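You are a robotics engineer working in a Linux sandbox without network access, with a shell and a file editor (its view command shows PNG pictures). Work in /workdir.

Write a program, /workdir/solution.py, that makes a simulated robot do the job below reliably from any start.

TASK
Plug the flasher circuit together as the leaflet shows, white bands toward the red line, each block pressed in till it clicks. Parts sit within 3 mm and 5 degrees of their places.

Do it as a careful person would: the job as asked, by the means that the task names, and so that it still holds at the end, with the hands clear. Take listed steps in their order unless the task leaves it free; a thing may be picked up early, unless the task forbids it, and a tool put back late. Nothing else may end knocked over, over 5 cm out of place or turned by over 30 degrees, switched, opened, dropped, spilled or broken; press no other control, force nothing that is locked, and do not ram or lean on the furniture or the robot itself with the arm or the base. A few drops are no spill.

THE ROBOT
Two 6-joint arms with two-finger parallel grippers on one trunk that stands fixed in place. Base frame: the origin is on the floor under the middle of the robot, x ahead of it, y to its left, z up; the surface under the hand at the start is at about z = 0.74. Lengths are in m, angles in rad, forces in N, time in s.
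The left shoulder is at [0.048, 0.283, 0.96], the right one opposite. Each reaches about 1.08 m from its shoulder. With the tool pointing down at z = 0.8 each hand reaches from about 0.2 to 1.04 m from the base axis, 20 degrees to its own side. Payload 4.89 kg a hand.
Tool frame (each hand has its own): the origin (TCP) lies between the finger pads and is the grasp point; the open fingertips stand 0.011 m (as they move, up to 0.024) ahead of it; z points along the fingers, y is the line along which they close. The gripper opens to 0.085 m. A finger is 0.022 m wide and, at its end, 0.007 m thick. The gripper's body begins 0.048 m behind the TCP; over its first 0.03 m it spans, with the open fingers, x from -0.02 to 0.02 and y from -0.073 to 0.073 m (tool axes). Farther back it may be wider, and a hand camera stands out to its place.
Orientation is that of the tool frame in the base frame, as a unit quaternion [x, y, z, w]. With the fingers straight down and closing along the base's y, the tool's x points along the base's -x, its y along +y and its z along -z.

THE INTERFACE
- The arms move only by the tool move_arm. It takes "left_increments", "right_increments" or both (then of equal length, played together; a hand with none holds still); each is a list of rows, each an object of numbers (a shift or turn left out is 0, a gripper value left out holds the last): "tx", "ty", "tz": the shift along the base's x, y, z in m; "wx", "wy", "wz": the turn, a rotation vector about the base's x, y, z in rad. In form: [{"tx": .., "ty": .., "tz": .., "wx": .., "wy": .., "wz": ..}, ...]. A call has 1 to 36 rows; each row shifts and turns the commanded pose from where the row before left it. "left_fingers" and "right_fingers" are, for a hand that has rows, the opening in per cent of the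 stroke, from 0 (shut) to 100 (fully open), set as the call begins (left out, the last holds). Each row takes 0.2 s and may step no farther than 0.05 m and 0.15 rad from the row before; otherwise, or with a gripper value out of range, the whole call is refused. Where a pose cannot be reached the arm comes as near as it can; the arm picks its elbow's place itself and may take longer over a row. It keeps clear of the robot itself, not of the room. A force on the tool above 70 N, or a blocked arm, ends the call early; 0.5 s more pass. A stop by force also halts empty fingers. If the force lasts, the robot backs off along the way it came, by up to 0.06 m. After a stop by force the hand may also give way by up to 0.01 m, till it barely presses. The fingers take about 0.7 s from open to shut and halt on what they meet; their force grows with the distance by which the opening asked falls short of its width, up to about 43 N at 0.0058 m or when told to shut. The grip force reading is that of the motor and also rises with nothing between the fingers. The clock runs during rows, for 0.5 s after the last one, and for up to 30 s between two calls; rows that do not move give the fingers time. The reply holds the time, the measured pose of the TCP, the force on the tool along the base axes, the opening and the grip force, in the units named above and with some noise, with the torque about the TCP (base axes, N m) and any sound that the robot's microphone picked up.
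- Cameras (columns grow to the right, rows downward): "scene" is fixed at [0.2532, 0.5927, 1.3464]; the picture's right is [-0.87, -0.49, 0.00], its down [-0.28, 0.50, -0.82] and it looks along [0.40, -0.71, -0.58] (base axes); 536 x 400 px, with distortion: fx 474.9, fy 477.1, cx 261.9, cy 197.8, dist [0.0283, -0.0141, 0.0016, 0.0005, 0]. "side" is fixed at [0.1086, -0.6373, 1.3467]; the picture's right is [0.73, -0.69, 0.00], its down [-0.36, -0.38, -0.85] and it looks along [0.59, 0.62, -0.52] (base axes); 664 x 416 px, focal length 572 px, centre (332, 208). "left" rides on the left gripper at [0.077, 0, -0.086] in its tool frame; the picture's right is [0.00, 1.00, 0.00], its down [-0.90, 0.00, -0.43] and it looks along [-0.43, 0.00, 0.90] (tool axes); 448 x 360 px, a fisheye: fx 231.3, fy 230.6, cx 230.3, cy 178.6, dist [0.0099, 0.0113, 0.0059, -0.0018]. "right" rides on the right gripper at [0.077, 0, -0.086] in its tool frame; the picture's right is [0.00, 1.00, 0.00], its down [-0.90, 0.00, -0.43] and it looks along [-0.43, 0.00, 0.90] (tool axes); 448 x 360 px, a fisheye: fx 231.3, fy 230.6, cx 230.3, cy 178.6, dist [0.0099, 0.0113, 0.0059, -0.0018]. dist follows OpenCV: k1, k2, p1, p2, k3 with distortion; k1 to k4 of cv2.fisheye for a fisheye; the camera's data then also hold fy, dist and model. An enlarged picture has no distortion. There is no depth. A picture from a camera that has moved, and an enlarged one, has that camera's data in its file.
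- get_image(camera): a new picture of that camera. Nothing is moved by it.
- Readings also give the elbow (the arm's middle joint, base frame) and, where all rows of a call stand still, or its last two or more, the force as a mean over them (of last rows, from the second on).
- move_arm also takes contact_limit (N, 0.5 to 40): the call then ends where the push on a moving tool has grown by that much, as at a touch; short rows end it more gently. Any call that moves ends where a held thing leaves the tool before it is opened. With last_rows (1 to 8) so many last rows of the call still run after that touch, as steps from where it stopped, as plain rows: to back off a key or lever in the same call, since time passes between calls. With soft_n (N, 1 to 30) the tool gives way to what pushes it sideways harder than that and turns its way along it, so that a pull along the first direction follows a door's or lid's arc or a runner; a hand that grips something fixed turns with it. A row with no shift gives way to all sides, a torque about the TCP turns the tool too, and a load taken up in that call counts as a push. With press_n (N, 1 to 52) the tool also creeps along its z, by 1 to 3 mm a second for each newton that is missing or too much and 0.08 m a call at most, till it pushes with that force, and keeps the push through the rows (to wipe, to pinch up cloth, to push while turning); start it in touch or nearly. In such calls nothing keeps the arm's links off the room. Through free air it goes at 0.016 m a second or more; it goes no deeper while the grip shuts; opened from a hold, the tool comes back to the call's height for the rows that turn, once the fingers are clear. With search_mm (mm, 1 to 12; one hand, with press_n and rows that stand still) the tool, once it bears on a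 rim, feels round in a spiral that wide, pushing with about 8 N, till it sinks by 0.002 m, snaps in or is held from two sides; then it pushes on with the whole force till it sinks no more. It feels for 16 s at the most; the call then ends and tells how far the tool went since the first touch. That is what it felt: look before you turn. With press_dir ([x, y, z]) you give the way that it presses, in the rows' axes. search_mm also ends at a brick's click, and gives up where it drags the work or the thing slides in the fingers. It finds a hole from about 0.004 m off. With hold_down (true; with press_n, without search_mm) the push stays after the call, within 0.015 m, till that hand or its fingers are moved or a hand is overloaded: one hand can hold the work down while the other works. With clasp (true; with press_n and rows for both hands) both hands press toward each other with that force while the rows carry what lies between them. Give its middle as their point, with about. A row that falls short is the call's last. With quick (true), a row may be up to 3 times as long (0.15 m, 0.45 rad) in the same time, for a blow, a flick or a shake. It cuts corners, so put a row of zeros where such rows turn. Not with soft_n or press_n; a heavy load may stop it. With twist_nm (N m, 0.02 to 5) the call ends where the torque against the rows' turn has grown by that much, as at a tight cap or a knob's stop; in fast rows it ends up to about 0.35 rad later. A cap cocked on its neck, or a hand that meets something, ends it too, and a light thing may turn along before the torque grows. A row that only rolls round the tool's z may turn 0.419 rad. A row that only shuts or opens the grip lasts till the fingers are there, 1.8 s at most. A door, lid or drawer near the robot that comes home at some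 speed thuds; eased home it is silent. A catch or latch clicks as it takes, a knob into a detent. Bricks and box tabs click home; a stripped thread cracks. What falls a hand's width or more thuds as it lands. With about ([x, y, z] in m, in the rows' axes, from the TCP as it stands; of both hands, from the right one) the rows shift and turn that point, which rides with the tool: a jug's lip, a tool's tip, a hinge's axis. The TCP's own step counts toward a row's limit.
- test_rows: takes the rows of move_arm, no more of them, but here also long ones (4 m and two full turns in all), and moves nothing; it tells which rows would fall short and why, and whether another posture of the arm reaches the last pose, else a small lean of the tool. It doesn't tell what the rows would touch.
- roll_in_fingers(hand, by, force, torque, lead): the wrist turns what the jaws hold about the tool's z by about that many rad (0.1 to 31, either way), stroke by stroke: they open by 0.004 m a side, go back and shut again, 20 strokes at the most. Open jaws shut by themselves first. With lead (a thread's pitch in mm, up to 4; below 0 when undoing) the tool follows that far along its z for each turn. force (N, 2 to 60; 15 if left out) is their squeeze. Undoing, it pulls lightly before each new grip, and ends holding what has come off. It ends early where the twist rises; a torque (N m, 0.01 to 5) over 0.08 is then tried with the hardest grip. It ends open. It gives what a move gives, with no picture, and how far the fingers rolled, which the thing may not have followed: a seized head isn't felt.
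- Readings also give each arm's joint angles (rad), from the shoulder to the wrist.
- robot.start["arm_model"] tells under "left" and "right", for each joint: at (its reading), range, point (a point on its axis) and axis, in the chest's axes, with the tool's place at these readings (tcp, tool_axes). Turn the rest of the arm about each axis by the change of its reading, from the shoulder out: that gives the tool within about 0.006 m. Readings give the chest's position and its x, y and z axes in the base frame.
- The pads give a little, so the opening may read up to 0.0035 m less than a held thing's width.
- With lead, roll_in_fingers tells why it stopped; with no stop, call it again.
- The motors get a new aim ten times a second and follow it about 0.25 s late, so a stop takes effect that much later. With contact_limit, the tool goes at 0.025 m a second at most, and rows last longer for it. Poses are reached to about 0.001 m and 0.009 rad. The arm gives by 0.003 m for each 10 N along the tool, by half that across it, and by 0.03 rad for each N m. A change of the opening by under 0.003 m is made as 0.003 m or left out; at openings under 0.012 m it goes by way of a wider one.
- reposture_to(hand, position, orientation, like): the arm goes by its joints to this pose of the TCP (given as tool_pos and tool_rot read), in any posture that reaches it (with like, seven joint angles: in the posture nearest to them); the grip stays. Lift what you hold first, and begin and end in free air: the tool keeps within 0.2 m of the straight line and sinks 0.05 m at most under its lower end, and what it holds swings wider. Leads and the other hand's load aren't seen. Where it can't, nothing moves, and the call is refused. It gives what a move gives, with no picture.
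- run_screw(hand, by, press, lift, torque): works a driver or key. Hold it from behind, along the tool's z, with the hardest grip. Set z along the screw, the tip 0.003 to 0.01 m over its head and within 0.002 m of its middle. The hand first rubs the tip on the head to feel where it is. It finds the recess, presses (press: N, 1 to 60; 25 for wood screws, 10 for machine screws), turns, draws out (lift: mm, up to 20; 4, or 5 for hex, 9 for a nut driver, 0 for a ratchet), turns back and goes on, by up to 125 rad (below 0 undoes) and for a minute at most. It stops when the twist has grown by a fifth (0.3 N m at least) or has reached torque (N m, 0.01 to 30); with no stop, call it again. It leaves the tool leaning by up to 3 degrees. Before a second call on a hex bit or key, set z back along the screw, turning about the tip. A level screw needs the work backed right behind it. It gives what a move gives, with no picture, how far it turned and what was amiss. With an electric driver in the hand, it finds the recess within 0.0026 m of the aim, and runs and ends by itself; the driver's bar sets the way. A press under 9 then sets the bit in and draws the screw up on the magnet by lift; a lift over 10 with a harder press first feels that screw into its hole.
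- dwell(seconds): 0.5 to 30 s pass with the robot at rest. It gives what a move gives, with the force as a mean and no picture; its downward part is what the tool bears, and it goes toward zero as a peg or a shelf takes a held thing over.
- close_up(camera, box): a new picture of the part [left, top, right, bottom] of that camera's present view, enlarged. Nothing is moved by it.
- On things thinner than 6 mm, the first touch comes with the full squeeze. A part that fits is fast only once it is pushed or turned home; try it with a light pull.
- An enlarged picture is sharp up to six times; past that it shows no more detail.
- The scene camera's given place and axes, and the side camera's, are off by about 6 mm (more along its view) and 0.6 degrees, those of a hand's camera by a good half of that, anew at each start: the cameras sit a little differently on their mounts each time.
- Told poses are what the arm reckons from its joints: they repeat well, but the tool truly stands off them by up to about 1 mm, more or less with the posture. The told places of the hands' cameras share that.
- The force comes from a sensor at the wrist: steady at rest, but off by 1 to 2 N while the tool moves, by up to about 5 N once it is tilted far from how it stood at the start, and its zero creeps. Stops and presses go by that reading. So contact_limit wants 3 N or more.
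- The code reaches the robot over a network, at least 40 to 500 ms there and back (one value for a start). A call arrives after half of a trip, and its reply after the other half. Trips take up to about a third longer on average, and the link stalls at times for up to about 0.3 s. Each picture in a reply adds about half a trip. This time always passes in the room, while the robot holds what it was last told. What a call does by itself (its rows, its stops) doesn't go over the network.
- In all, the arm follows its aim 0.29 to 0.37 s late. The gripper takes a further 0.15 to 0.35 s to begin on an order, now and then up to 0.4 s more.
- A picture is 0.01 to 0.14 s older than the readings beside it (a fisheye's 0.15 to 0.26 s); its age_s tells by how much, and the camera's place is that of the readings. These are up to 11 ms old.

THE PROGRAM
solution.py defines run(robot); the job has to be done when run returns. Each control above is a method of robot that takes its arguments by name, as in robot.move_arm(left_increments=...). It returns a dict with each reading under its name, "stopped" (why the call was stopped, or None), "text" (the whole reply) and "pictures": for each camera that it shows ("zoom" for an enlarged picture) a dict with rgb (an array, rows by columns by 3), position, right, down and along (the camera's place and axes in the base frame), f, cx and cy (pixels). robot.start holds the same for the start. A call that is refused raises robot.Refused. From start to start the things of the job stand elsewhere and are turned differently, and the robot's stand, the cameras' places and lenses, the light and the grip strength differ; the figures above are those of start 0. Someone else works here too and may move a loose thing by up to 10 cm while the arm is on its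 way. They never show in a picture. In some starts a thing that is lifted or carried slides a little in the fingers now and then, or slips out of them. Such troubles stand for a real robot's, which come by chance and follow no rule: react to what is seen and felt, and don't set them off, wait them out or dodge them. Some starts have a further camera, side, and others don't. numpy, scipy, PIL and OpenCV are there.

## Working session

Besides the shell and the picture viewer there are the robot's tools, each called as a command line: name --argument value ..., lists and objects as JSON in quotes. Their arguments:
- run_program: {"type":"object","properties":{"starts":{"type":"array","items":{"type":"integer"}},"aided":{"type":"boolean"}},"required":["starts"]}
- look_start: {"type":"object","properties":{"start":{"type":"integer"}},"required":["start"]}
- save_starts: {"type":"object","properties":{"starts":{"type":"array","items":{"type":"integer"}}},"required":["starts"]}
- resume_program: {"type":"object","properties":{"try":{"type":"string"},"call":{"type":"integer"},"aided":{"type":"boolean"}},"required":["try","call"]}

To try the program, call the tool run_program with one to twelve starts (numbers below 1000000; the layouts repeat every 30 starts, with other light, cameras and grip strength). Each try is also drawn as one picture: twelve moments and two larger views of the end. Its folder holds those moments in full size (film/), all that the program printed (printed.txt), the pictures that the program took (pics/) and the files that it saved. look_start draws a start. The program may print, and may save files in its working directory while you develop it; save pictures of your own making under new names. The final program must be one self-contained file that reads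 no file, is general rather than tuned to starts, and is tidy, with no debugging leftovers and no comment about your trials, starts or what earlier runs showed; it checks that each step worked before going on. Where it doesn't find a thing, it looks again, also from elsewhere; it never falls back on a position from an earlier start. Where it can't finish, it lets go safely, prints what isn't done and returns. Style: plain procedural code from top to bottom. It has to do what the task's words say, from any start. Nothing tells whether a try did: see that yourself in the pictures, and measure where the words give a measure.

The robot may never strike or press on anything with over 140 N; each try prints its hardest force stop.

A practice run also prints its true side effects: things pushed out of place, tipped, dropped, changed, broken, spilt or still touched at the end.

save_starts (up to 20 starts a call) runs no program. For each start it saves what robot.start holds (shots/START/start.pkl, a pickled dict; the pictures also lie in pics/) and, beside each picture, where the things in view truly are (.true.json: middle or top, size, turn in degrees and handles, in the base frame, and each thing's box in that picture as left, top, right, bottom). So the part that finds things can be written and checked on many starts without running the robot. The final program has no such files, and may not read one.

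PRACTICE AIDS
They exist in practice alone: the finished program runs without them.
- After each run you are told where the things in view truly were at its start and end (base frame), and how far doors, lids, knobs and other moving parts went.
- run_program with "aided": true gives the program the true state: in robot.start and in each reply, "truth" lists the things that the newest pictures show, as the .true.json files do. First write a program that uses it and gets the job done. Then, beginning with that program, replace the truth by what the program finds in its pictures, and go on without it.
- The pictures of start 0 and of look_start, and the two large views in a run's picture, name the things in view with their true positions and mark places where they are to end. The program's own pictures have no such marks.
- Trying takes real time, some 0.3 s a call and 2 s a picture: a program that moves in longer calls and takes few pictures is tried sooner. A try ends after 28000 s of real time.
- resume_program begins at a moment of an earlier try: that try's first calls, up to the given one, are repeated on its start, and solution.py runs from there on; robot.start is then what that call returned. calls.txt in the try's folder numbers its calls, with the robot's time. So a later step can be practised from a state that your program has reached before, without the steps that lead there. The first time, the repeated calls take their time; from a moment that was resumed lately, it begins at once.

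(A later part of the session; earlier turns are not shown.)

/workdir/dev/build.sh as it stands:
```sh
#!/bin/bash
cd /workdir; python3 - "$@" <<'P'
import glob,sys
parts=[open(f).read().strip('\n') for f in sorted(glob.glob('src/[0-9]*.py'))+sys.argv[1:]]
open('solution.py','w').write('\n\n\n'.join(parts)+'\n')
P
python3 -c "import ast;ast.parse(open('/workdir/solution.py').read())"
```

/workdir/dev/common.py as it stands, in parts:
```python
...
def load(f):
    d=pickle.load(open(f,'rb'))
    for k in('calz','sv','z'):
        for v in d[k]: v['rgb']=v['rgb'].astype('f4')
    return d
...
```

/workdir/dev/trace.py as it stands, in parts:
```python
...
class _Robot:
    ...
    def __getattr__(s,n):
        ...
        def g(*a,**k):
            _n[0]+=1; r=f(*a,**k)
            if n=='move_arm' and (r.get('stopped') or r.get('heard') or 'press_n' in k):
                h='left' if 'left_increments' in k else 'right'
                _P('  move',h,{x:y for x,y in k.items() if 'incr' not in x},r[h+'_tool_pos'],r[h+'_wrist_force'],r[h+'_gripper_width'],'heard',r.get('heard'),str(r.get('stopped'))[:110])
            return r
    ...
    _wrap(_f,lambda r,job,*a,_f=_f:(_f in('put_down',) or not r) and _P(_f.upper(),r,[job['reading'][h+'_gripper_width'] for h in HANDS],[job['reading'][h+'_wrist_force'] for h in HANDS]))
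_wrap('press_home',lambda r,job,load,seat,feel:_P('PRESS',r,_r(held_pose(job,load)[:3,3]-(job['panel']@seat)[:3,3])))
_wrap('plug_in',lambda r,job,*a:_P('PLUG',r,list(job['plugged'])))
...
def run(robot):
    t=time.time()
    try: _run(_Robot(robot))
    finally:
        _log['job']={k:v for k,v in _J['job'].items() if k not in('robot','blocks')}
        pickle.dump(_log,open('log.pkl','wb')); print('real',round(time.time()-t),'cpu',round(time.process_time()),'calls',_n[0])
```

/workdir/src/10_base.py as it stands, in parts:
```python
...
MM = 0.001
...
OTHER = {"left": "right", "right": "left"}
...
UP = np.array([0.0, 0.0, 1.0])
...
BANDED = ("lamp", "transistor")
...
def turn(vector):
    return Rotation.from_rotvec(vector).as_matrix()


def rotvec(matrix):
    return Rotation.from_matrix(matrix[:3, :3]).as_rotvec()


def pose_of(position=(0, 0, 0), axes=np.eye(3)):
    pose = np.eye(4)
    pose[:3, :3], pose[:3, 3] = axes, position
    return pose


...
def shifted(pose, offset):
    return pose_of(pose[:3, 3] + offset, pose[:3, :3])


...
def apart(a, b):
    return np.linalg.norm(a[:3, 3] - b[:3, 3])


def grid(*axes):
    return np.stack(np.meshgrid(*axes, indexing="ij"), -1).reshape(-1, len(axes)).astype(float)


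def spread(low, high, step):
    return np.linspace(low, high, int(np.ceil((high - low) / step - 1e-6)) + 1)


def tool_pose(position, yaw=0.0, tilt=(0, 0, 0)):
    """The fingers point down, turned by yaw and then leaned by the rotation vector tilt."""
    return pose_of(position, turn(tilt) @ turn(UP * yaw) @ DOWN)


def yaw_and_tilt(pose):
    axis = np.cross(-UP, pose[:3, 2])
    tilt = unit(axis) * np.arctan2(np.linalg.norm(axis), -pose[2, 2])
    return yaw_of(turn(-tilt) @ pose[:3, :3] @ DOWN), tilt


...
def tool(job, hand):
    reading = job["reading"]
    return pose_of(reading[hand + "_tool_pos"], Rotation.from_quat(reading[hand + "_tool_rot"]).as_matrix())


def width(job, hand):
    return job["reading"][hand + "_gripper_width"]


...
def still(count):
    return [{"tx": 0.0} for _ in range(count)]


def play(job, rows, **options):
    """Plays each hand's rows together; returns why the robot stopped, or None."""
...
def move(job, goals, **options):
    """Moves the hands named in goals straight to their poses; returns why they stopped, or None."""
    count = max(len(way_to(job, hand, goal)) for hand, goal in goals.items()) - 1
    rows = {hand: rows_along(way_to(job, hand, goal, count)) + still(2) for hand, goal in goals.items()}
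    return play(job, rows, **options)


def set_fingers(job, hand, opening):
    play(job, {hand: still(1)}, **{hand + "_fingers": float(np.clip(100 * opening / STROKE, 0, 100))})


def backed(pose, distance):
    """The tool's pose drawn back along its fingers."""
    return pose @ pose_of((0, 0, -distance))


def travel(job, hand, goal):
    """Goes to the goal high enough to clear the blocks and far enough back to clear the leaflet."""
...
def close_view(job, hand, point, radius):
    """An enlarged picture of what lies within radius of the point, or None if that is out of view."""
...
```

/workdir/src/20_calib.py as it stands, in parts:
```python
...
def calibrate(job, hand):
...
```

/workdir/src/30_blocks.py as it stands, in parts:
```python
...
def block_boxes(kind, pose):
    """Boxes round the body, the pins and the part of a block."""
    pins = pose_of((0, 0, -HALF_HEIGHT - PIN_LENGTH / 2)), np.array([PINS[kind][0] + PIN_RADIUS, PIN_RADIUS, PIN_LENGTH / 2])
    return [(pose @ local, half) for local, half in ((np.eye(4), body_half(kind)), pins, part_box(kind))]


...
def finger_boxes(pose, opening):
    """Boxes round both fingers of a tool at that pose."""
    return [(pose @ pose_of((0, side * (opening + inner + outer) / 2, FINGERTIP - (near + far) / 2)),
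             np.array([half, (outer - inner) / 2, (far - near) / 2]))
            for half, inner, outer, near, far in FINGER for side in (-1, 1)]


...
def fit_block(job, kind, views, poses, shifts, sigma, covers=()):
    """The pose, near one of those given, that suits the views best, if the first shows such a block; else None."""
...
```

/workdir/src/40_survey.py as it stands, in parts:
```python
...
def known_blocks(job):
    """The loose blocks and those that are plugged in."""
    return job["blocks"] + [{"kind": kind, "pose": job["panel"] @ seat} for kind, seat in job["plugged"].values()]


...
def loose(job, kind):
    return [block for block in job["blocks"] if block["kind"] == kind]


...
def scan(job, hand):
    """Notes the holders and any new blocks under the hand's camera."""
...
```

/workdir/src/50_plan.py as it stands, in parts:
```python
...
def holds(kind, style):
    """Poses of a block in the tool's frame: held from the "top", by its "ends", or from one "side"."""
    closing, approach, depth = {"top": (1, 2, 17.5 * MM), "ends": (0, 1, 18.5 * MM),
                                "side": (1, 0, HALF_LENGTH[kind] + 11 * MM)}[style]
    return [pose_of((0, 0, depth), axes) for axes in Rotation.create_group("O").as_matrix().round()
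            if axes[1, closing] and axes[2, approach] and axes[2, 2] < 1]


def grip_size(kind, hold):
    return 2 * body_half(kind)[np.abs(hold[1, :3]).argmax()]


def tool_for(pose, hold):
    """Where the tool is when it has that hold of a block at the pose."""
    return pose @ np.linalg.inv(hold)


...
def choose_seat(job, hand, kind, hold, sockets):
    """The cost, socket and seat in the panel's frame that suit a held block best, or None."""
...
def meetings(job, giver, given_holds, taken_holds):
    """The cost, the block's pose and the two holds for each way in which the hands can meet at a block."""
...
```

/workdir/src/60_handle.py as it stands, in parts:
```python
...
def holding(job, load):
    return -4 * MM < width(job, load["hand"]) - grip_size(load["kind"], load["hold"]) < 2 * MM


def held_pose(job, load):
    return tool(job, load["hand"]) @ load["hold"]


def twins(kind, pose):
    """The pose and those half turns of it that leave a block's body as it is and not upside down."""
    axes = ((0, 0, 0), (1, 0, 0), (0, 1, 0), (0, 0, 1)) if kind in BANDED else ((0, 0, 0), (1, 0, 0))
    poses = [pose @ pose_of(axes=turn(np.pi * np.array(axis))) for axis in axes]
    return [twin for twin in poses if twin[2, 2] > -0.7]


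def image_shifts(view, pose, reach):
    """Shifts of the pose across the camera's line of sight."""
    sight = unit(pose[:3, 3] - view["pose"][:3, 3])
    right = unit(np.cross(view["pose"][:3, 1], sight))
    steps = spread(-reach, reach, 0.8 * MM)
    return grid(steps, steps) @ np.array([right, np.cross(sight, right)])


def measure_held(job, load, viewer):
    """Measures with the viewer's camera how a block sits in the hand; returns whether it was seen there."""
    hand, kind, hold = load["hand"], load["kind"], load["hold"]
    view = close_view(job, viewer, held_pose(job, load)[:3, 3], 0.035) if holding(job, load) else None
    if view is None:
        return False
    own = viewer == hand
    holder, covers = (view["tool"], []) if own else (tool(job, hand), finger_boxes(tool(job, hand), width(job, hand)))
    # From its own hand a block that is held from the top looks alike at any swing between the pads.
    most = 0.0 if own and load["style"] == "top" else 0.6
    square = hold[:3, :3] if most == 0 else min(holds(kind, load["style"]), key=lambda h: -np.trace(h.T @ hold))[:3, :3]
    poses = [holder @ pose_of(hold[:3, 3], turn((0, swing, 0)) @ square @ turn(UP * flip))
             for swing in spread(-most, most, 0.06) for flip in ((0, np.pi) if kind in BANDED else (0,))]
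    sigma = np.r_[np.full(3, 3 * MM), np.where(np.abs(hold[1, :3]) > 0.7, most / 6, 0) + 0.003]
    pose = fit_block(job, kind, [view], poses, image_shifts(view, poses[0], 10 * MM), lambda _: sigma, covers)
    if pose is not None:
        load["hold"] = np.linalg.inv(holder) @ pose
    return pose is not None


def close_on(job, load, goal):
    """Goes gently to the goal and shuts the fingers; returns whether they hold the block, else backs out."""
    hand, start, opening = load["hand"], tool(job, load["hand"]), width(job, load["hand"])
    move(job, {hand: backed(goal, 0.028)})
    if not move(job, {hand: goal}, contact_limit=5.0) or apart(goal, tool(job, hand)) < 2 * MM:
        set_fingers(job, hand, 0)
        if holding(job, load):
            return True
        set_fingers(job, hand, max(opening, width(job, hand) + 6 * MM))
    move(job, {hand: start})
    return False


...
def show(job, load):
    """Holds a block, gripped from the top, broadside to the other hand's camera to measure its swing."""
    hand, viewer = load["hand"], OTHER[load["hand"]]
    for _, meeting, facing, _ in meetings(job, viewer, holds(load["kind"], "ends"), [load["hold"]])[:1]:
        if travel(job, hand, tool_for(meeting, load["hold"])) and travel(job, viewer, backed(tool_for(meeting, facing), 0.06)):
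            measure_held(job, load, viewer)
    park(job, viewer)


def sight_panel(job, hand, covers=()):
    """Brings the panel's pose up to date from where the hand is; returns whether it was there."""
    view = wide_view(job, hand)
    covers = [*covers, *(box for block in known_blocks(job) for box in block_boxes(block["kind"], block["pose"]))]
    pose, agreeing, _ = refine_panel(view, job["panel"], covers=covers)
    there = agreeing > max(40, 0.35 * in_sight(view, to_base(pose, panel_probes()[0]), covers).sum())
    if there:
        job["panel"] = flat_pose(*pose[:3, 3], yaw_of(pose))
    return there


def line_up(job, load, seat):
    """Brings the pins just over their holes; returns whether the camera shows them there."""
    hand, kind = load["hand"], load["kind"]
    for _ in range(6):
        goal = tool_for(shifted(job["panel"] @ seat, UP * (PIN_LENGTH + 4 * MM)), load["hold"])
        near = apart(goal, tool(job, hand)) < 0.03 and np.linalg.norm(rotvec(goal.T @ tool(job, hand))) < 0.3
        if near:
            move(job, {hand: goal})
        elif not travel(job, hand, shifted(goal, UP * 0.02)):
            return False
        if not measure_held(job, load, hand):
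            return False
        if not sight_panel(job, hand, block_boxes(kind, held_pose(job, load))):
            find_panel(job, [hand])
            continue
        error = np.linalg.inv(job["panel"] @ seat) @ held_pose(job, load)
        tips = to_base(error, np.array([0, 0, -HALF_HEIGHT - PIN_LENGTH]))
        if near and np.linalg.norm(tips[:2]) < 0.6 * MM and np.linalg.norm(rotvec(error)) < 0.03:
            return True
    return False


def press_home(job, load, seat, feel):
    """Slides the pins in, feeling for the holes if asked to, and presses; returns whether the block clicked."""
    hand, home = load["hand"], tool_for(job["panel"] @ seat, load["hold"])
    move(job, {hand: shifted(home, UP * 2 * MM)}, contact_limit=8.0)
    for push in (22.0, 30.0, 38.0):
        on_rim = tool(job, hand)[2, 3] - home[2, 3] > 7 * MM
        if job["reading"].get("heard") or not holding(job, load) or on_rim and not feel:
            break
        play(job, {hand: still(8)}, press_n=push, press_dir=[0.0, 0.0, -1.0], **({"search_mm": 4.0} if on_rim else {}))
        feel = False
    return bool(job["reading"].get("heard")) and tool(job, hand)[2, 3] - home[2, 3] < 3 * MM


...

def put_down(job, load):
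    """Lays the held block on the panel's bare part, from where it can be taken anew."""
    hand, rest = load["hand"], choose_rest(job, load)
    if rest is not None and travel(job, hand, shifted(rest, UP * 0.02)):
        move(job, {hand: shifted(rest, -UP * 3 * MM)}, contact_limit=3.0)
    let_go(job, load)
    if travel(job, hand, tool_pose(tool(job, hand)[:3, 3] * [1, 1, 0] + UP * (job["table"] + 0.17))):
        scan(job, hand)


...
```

```bash
cd /workdir && python3 - <<'P'
def sub(f,a,b):
    s=open(f).read(); assert s.count(a)==1,(f,a,s.count(a)); open(f,'w').write(s.replace(a,b))
f='src/60_handle.py'
s=open(f).read()
a=s.index('def measure_held'); b=s.index('def close_on')
s=s[:a]+'''def measure_held(job, load, viewer):
    """Measures with the viewer's camera how a block sits in the hand; returns whether it was seen there."""
    hand, kind, hold = load["hand"], load["kind"], load["hold"]
    view = close_view(job, viewer, held_pose(job, load)[:3, 3], 0.035) if holding(job, load) else None
    if view is None:
        return False
    holder = view["tool"] if viewer == hand else tool(job, hand)
    covers = [] if viewer == hand else finger_boxes(holder, width(job, hand))
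    if viewer == hand and load["style"] == "top":
        # Seen end on, the block shows only its place between the pads and how far it has slid out.
        turns, sigma = [hold[:3, :3]], np.r_[0.2 * MM, MM, 3 * MM, np.full(3, 0.003)]
        shifts = grid([0], spread(-2.4 * MM, 2.4 * MM, 0.8 * MM), spread(-8 * MM, 16 * MM, 0.8 * MM)) @ holder[:3, :3].T
    else:
        square = min(holds(kind, load["style"]), key=lambda other: -np.trace(other.T @ hold))[:3, :3]
        turns = [turn((0, swing, 0)) @ square for swing in spread(-0.6, 0.6, 0.06)]
        sigma = np.r_[np.full(3, 3 * MM), np.where(np.abs(square[1]) > 0.7, 0.1, 0.003)]
        shifts = image_shifts(view, holder @ hold, 12 * MM)
    flips = (0, np.pi) if kind in BANDED else (0,)
    poses = [holder @ pose_of(hold[:3, 3], axes @ turn(UP * flip)) for axes in turns for flip in flips]
    pose = fit_block(job, kind, [view], poses, shifts, lambda _: sigma, covers)
    if pose is not None:
        load["hold"] = np.linalg.inv(holder) @ pose
    return pose is not None


'''+s[b:]
a=s.index('def press_home'); b=s.index('def put_down')
s=s[:a]+'''def press_home(job, load, seat):
    """Slides the pins in, feeling for the holes if they meet a rim, and presses; returns whether it clicked."""
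    hand, home = load["hand"], tool_for(job["panel"] @ seat, load["hold"])
    move(job, {hand: shifted(home, UP * 2 * MM)}, contact_limit=8.0)
    for push, may_feel in ((22.0, True), (30.0, False), (38.0, False)):
        on_rim = tool(job, hand)[2, 3] - home[2, 3] > 7 * MM
        if job["reading"].get("heard") or not holding(job, load) or on_rim and not may_feel:
            break
        play(job, {hand: still(8)}, press_n=push, press_dir=[0.0, 0.0, -1.0], **({"search_mm": 4.0} if on_rim else {}))
    return "snap" in str(job["reading"].get("heard"))


def let_go(job, load):
    set_fingers(job, load["hand"], grip_size(load["kind"], load["hold"]) + 10 * MM)
    move(job, {load["hand"]: backed(tool(job, load["hand"]), 0.05)})


def is_seated(job, hand, kind, seat):
    """Whether the hand's camera shows, from one of three sides, such a block in the seat, the right way round."""
    home, start = job["panel"] @ seat, tool(job, hand)
    covers = [box for block in known_blocks(job) for box in block_boxes(block["kind"], block["pose"])]
    for yaw in (0, 0.8, -0.8):
        travel(job, hand, tool_pose(start[:3, 3], yaw_and_tilt(start)[0] + yaw))
        view = close_view(job, hand, home[:3, 3], 0.035)
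        pose = fit_block(job, kind, [view], twins(kind, home), image_shifts(view, home, 4 * MM), resting_sigma, covers)
        if pose is not None and apart(pose, home) < 3 * MM and np.linalg.norm(rotvec(home.T @ pose)) < np.radians(5):
            return True
    return False


def note_plugged(job, hand, kind, name, seat):
    """Checks a block that has clicked and notes it as plugged in, unless it is seen lying beside its socket."""
    seated = is_seated(job, hand, kind, seat)
    job["plugged"][name] = kind, seat
    if not seated:
        scan(job, hand)
        if any(apart(block["pose"], job["panel"] @ seat) < 0.06 for block in loose(job, kind)):
            del job["plugged"][name]
        else:
            print(f"{name} clicked home, but the camera could not confirm its place.")
    return name in job["plugged"]


def plug_in(job, load, sockets):
    """Presses the held block into one of the sockets and lets go; returns whether it is home."""
    hand, kind = load["hand"], load["kind"]
    for attempt in range(3):
        if attempt > 0:
            show(job, load)
        choice = choose_seat(job, hand, kind, load["hold"], sockets)
        if choice is None or not holding(job, load):
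            return False
        _, socket, seat = choice
        if line_up(job, load, seat):
            above = tool(job, hand)
            if press_home(job, load, seat):
                let_go(job, load)
                return note_plugged(job, hand, kind, socket[0], seat)
            move(job, {hand: above}, contact_limit=30.0)
    return False


'''+s[b:]
open(f,'w').write(s)
sub(f,'''    hand, kind = load["hand"], load["kind"]
    for _ in range(6):
        goal =''','''    hand, kind = load["hand"], load["kind"]
    for tolerance in np.linspace(0.5, 1.5, 6) * MM:
        goal =''')
sub(f,"np.linalg.norm(tips[:2]) < 0.6 * MM","np.linalg.norm(tips[:2]) < tolerance")
sub(f,'''    hand, viewer = load["hand"], OTHER[load["hand"]]
    for _, meeting, facing, _ in meetings(job, viewer, holds(load["kind"], "ends"), [load["hold"]])[:1]:
        if travel(''','''    hand, viewer = load["hand"], OTHER[load["hand"]]
    for _, meeting, facing, _ in meetings(job, viewer, holds(load["kind"], "ends"), [load["hold"]])[:1]:
        if holding(job, load) and travel(''')
sub(f,"max(40, 0.35 * in_sight","max(40, 0.55 * in_sight")
sub('dev/trace.py',"lambda r,job,load,seat,feel:","lambda r,job,load,seat:")
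sub('dev/trace.py',"""_n[0]+=1; r=f(*a,**k)""","""_n[0]+=1; t0=time.time(); r=f(*a,**k); _T[n]=_T.get(n,0)+time.time()-t0""")
sub('dev/trace.py',"_J={}","_J={}; _T={}")
sub('dev/trace.py',"'calls',_n[0])","'calls',_n[0],{k:round(v) for k,v in _T.items()})")
P
cat > dev/sum.sh <<'P'
#!/bin/bash
# unusual events of runs
for d in "$@"; do echo "== $d"; grep -v "identify\|panel True\|fit#.* ok \|PLUG True\|calibrate.*True\|find_panel True\|GRASP (.*'ends', \[0.0, 0.0, 18.5\], \(44\|50\).0\|GRASP (.*'top', \[0.0, 0.0, 17.5\], 30.0\|'press_n': 22.0, 'press_dir': \[0.0, 0.0, -1.0\]}.*snap\|PRESS True" $d/trace.txt | sed -e "s/'press_dir': \[0.0, 0.0, -1.0\]//" -e "s/\(survey\) .*\]/\1/" | cut -c1-${W:-150}; done
P
chmod +x dev/sum.sh; dev/build.sh dev/trace.py
```

```text
(no output)
```

run_program --starts '[4,12,14,22,28,13]'

```text
start 4: the program ran to its end; ended at 944 s after 565 calls; force stops 0; side effects: none; picture: runs/013_start4/film.png
truly, at the start (base frame, m): plug-in panel middle [0.641, -0.04, 0.759], turned -95.0 degrees; blue resistor block middle [0.516, 0.312, 0.749], turned 8.0 degrees; capacitor block middle [0.676, 0.356, 0.749], turned -88.0 degrees; lamp block middle [0.597, 0.312, 0.749], turned -139.0 degrees; transistor block middle [0.74, 0.229, 0.749], turned -93.0 degrees; yellow resistor block middle [0.523, 0.172, 0.749], turned -41.0 degrees; yellow resistor block middle [0.518, -0.231, 0.749], turned 174.0 degrees; transistor block middle [0.729, -0.377, 0.749], turned -168.0 degrees; lamp block middle [0.736, -0.225, 0.749], turned 143.0 degrees; capacitor block middle [0.777, -0.301, 0.749], turned 125.0 degrees; blue resistor block middle [0.509, -0.314, 0.749], turned 13.0 degrees; purple resistor block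 middle [0.682, 0.2, 0.765], turned -90.0 degrees; block holder middle [0.647, 0.2, 0.748], turned -90.0 degrees; yellow banana plug middle [0.65, 0.509, 0.746], turned -90.0 degrees; purple resistor block middle [0.612, -0.332, 0.765], turned -90.0 degrees; block holder middle [0.647, -0.28, 0.748], turned -90.0 degrees
truly, at the end (base frame, m): plug-in panel middle [0.641, -0.04, 0.759], turned -95.0 degrees; blue resistor block middle [0.698, -0.076, 0.773], turned 85.0 degrees; capacitor block middle [0.616, -0.096, 0.774], turned 85.0 degrees; lamp block middle [0.647, -0.131, 0.775], turned -95.0 degrees; transistor block middle [0.575, -0.125, 0.773], turned -95.0 degrees; yellow resistor block middle [0.693, -0.135, 0.773], turned 85.0 degrees; yellow resistor block middle [0.709, 0.044, 0.773], turned -95.0 degrees; transistor block middle [0.591, 0.055, 0.773], turned -95.0 degrees; lamp block middle [0.663, 0.048, 0.775], turned -95.0 degrees; capacitor block middle [0.626, 0.019, 0.774], turned -95.0 degrees; blue resistor block middle [0.703, -0.016, 0.773], turned -95.0 degrees; yellow test lead middle [0.555, 0.535, 0.743]; yellow banana plug middle [0.65, 0.509, 0.746], turned -90.0 degrees; purple resistor block middle [0.612, -0.332, 0.765], turned -90.0 degrees; yellow banana plug middle [0.65, 0.561, 0.746], turned -90.0 degrees; solder spool middle [0.657, -0.665, 0.755], turned -90.0 degrees
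All blocks are plugged in.
real 1383 cpu 84 calls 565 {'get_image': 69, 'move_arm': 1083, 'close_up': 130}

start 12: the program ran to its end; ended at 1136 s after 572 calls; force stops 0; side effects: none; picture: runs/013_start12/film.png
truly, at the start (base frame, m): plug-in panel middle [0.667, 0.06, 0.759], turned -90.0 degrees; blue resistor block middle [0.621, 0.48, 0.749], turned -37.0 degrees; capacitor block middle [0.536, 0.253, 0.749], turned 80.0 degrees; lamp block middle [0.566, 0.355, 0.749], turned 79.0 degrees; transistor block middle [0.8, 0.395, 0.749], turned -82.0 degrees; yellow resistor block middle [0.826, 0.331, 0.749], turned 76.0 degrees; yellow resistor block middle [0.756, -0.202, 0.749], turned -47.0 degrees; transistor block middle [0.514, -0.052, 0.749], turned -13.0 degrees; lamp block middle [0.503, -0.239, 0.749], turned -57.0 degrees; capacitor block middle [0.507, 0.021, 0.749], turned 89.0 degrees; blue resistor block middle [0.752, -0.131, 0.749], turned 98.0 degrees; purple resistor block middle [0.612, -0.232, 0.765], turned -90.0 degrees; block holder middle [0.647, -0.18, 0.748], turned -90.0 degrees; purple resistor block middle [0.682, 0.3, 0.765], turned -90.0 degrees; block holder middle [0.647, 0.3, 0.748], turned -90.0 degrees; leaflet middle [0.914, -0.01, 0.873], turned -93.0 degrees
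truly, at the end (base frame, m): plug-in panel middle [0.665, 0.06, 0.759], turned -90.0 degrees; blue resistor block middle [0.726, 0.03, 0.773], turned 90.0 degrees; capacitor block middle [0.645, 0.118, 0.774], turned 90.0 degrees; lamp block middle [0.68, -0.03, 0.775], turned -90.0 degrees; transistor block middle [0.608, -0.03, 0.773], turned -90.0 degrees; yellow resistor block middle [0.726, -0.03, 0.773], turned 90.0 degrees; yellow resistor block middle [0.725, 0.15, 0.773], turned -90.0 degrees; transistor block middle [0.607, 0.15, 0.773], turned -90.0 degrees; lamp block middle [0.679, 0.15, 0.775], turned -90.0 degrees; capacitor block middle [0.646, 0.002, 0.774], turned 90.0 degrees; blue resistor block middle [0.725, 0.09, 0.773], turned -90.0 degrees; solder spool middle [0.657, -0.565, 0.755], turned -90.0 degrees; stepper motor box middle [0.577, -0.655, 0.764], turned -86.0 degrees; yellow test lead middle [0.555, 0.635, 0.743]; yellow banana plug middle [0.65, 0.609, 0.746], turned -90.0 degrees; block holder middle [0.647, 0.3, 0.748], turned -90.0 degrees
All blocks are plugged in.
real 1603 cpu 81 calls 572 {'get_image': 86, 'move_arm': 1255, 'close_up': 168}

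start 14: the program ran to its end; ended at 1195 s after 636 calls; force stops 0; side effects: none; picture: runs/013_start14/film.png
truly, at the start (base frame, m): plug-in panel middle [0.767, 0.06, 0.759], turned -90.0 degrees; blue resistor block middle [0.626, 0.248, 0.749], turned 56.0 degrees; capacitor block middle [0.613, 0.316, 0.749], turned 151.0 degrees; lamp block middle [0.832, 0.426, 0.749], turned -2.0 degrees; transistor block middle [0.861, 0.269, 0.749], turned 2.0 degrees; yellow resistor block middle [0.859, 0.335, 0.749], turned 48.0 degrees; yellow resistor block middle [0.6, -0.116, 0.749], turned -82.0 degrees; transistor block middle [0.846, -0.139, 0.749], turned 117.0 degrees; lamp block middle [0.663, -0.131, 0.749], turned -58.0 degrees; capacitor block middle [0.872, -0.253, 0.749], turned 148.0 degrees; blue resistor block middle [0.635, -0.283, 0.749], turned -92.0 degrees; block holder middle [0.747, 0.3, 0.748], turned -90.0 degrees; purple resistor block middle [0.782, 0.3, 0.765], turned -90.0 degrees; purple resistor block middle [0.712, -0.232, 0.765], turned -90.0 degrees; block holder middle [0.747, -0.18, 0.748], turned -90.0 degrees
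truly, at the end (base frame, m): plug-in panel middle [0.767, 0.06, 0.759], turned -90.0 degrees; blue resistor block middle [0.827, 0.03, 0.773], turned 90.0 degrees; capacitor block middle [0.747, 0.002, 0.774], turned 90.0 degrees; lamp block middle [0.781, -0.03, 0.775], turned -90.0 degrees; transistor block middle [0.709, -0.03, 0.773], turned -90.0 degrees; yellow resistor block middle [0.827, -0.03, 0.773], turned 90.0 degrees; yellow resistor block middle [0.826, 0.15, 0.773], turned -90.0 degrees; transistor block middle [0.708, 0.15, 0.773], turned -90.0 degrees; lamp block middle [0.78, 0.15, 0.775], turned -90.0 degrees; capacitor block middle [0.747, 0.118, 0.774], turned 90.0 degrees; blue resistor block middle [0.827, 0.09, 0.773], turned -90.0 degrees; yellow test lead middle [0.655, 0.635, 0.743]; stepper motor box middle [0.677, -0.655, 0.764], turned -86.0 degrees; solder spool middle [0.757, -0.565, 0.755], turned -90.0 degrees; yellow banana plug middle [0.75, 0.609, 0.746], turned -90.0 degrees; block holder middle [0.747, 0.3, 0.748], turned -90.0 degrees
All blocks are plugged in.
real 1583 cpu 115 calls 636 {'get_image': 103, 'move_arm': 1177, 'close_up': 174}

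start 22: the program ran to its end; ended at 950 s after 553 calls; force stops 0; side effects: none; picture: runs/013_start22/film.png
truly, at the start (base frame, m): plug-in panel middle [0.675, -0.032, 0.759], turned -90.0 degrees; blue resistor block middle [0.761, 0.147, 0.749], turned -172.0 degrees; capacitor block middle [0.507, 0.213, 0.749], turned 57.0 degrees; lamp block middle [0.836, 0.264, 0.749], turned 95.0 degrees; transistor block middle [0.633, 0.355, 0.749], turned 64.0 degrees; yellow resistor block middle [0.497, -0.083, 0.749], turned 159.0 degrees; yellow resistor block middle [0.514, -0.178, 0.749], turned -141.0 degrees; transistor block middle [0.805, -0.277, 0.749], turned 176.0 degrees; lamp block middle [0.809, -0.348, 0.749], turned -101.0 degrees; capacitor block middle [0.52, -0.256, 0.749], turned 86.0 degrees; blue resistor block middle [0.783, -0.225, 0.76], turned 94.0 degrees; purple resistor block middle [0.682, 0.2, 0.765], turned -90.0 degrees; block holder middle [0.647, 0.2, 0.748], turned -90.0 degrees; purple resistor block middle [0.612, -0.332, 0.765], turned -90.0 degrees; block holder middle [0.647, -0.28, 0.748], turned -90.0 degrees; yellow banana plug middle [0.65, 0.509, 0.746], turned -90.0 degrees
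truly, at the end (base frame, m): plug-in panel middle [0.674, -0.032, 0.759], turned -90.0 degrees; blue resistor block middle [0.734, -0.002, 0.773], turned 90.0 degrees; capacitor block middle [0.654, -0.09, 0.774], turned -90.0 degrees; lamp block middle [0.688, -0.122, 0.775], turned -90.0 degrees; transistor block middle [0.616, -0.122, 0.773], turned -91.0 degrees; yellow resistor block middle [0.734, 0.058, 0.773], turned -90.0 degrees; yellow resistor block middle [0.734, -0.122, 0.773], turned -90.0 degrees; transistor block middle [0.616, 0.058, 0.773], turned -90.0 degrees; lamp block middle [0.688, 0.058, 0.775], turned -90.0 degrees; capacitor block middle [0.654, 0.026, 0.774], turned 90.0 degrees; blue resistor block middle [0.734, -0.062, 0.773], turned 90.0 degrees; yellow test lead middle [0.555, 0.535, 0.743]; yellow banana plug middle [0.65, 0.509, 0.746], turned -90.0 degrees; purple resistor block middle [0.612, -0.332, 0.765], turned -90.0 degrees; yellow banana plug middle [0.65, 0.561, 0.746], turned -90.0 degrees; solder spool middle [0.657, -0.665, 0.755], turned -90.0 degrees
All blocks are plugged in.
real 1364 cpu 78 calls 553 {'get_image': 77, 'move_arm': 1065, 'close_up': 135}

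start 28: the program ran to its end; ended at 1011 s after 631 calls; force stops 0; side effects: none; picture: runs/013_start28/film.png
truly, at the start (base frame, m): plug-in panel middle [0.563, 0.062, 0.759], turned -180.0 degrees; blue resistor block middle [0.615, 0.428, 0.749], turned 33.0 degrees; capacitor block middle [0.701, 0.214, 0.749], turned 147.0 degrees; lamp block middle [0.562, 0.248, 0.768], turned -90.0 degrees; transistor block middle [0.481, 0.275, 0.749], turned -30.0 degrees; yellow resistor block middle [0.765, 0.412, 0.749], turned 48.0 degrees; yellow resistor block middle [0.469, -0.131, 0.749], turned 8.0 degrees; transistor block middle [0.691, -0.142, 0.749], turned 66.0 degrees; lamp block middle [0.694, -0.086, 0.749], turned -21.0 degrees; capacitor block middle [0.725, -0.221, 0.749], turned -13.0 degrees; blue resistor block middle [0.465, -0.206, 0.749], turned 104.0 degrees; purple resistor block middle [0.632, 0.3, 0.765], turned -90.0 degrees; purple resistor block middle [0.562, -0.232, 0.765], turned -90.0 degrees; block holder middle [0.597, 0.3, 0.748], turned -90.0 degrees; block holder middle [0.597, -0.18, 0.748], turned -90.0 degrees; leaflet middle [0.859, 0.084, 0.873], turned -85.0 degrees
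truly, at the end (base frame, m): plug-in panel middle [0.561, 0.061, 0.759], turned -180.0 degrees; blue resistor block middle [0.531, 0.001, 0.773], turned 0.0 degrees; capacitor block middle [0.503, 0.081, 0.774], turned 0.0 degrees; lamp block middle [0.471, 0.047, 0.775], turned 180.0 degrees; transistor block middle [0.651, 0.119, 0.773], turned 180.0 degrees; yellow resistor block middle [0.471, 0.001, 0.773], turned 0.0 degrees; yellow resistor block middle [0.651, 0.001, 0.773], turned -180.0 degrees; transistor block middle [0.471, 0.119, 0.773], turned 180.0 degrees; lamp block middle [0.651, 0.047, 0.775], turned 180.0 degrees; capacitor block middle [0.619, 0.081, 0.774], turned 1.0 degrees; blue resistor block middle [0.591, 0.001, 0.773], turned 0.0 degrees; solder spool middle [0.607, -0.565, 0.755], turned -90.0 degrees; stepper motor box middle [0.527, -0.655, 0.764], turned -86.0 degrees; yellow banana plug middle [0.6, 0.609, 0.746], turned -90.0 degrees; purple resistor block middle [0.632, 0.3, 0.765], turned -90.0 degrees; block holder middle [0.597, 0.3, 0.748], turned -90.0 degrees
All blocks are plugged in.
real 1440 cpu 86 calls 631 {'get_image': 69, 'move_arm': 1144, 'close_up': 127}

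start 13: the program ran to its end; ended at 925 s after 615 calls; force stops 0; side effects: none; picture: runs/013_start13/film.png
truly, at the start (base frame, m): plug-in panel middle [0.617, 0.06, 0.759], turned -90.0 degrees; blue resistor block middle [0.689, 0.246, 0.749], turned -115.0 degrees; capacitor block middle [0.823, 0.309, 0.749], turned 84.0 degrees; lamp block middle [0.578, 0.399, 0.749], turned -5.0 degrees; transistor block middle [0.681, 0.34, 0.749], turned -87.0 degrees; yellow resistor block middle [0.728, 0.31, 0.749], turned 177.0 degrees; yellow resistor block middle [0.443, -0.085, 0.749], turned -139.0 degrees; transistor block middle [0.52, -0.278, 0.749], turned -98.0 degrees; lamp block middle [0.474, -0.2, 0.749], turned 12.0 degrees; capacitor block middle [0.741, -0.223, 0.749], turned 121.0 degrees; blue resistor block middle [0.692, -0.125, 0.749], turned 112.0 degrees; purple resistor block middle [0.632, 0.3, 0.765], turned -90.0 degrees; block holder middle [0.597, 0.3, 0.748], turned -90.0 degrees; purple resistor block middle [0.562, -0.232, 0.765], turned -90.0 degrees; block holder middle [0.597, -0.18, 0.748], turned -90.0 degrees; yellow banana plug middle [0.6, 0.609, 0.746], turned -90.0 degrees
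truly, at the end (base frame, m): plug-in panel middle [0.616, 0.06, 0.759], turned -90.0 degrees; blue resistor block middle [0.676, 0.03, 0.773], turned 91.0 degrees; capacitor block middle [0.823, 0.309, 0.749], turned 84.0 degrees; lamp block middle [0.63, -0.03, 0.775], turned -90.0 degrees; transistor block middle [0.681, 0.34, 0.749], turned -87.0 degrees; yellow resistor block middle [0.676, -0.03, 0.773], turned 90.0 degrees; yellow resistor block middle [0.676, 0.15, 0.773], turned -90.0 degrees; transistor block middle [0.52, -0.278, 0.749], turned -98.0 degrees; lamp block middle [0.63, 0.15, 0.775], turned -90.0 degrees; capacitor block middle [0.596, 0.118, 0.774], turned 90.0 degrees; blue resistor block middle [0.676, 0.09, 0.773], turned -90.0 degrees; solder spool middle [0.607, -0.565, 0.755], turned -90.0 degrees; stepper motor box middle [0.527, -0.655, 0.764], turned -86.0 degrees; yellow test lead middle [0.505, 0.635, 0.743]; yellow banana plug middle [0.6, 0.609, 0.746], turned -90.0 degrees; purple resistor block middle [0.632, 0.3, 0.765], turned -90.0 degrees
Not plugged in: C2, T1, T2
real 1352 cpu 114 calls 615 {'get_image': 86, 'move_arm': 980, 'close_up': 160}
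```

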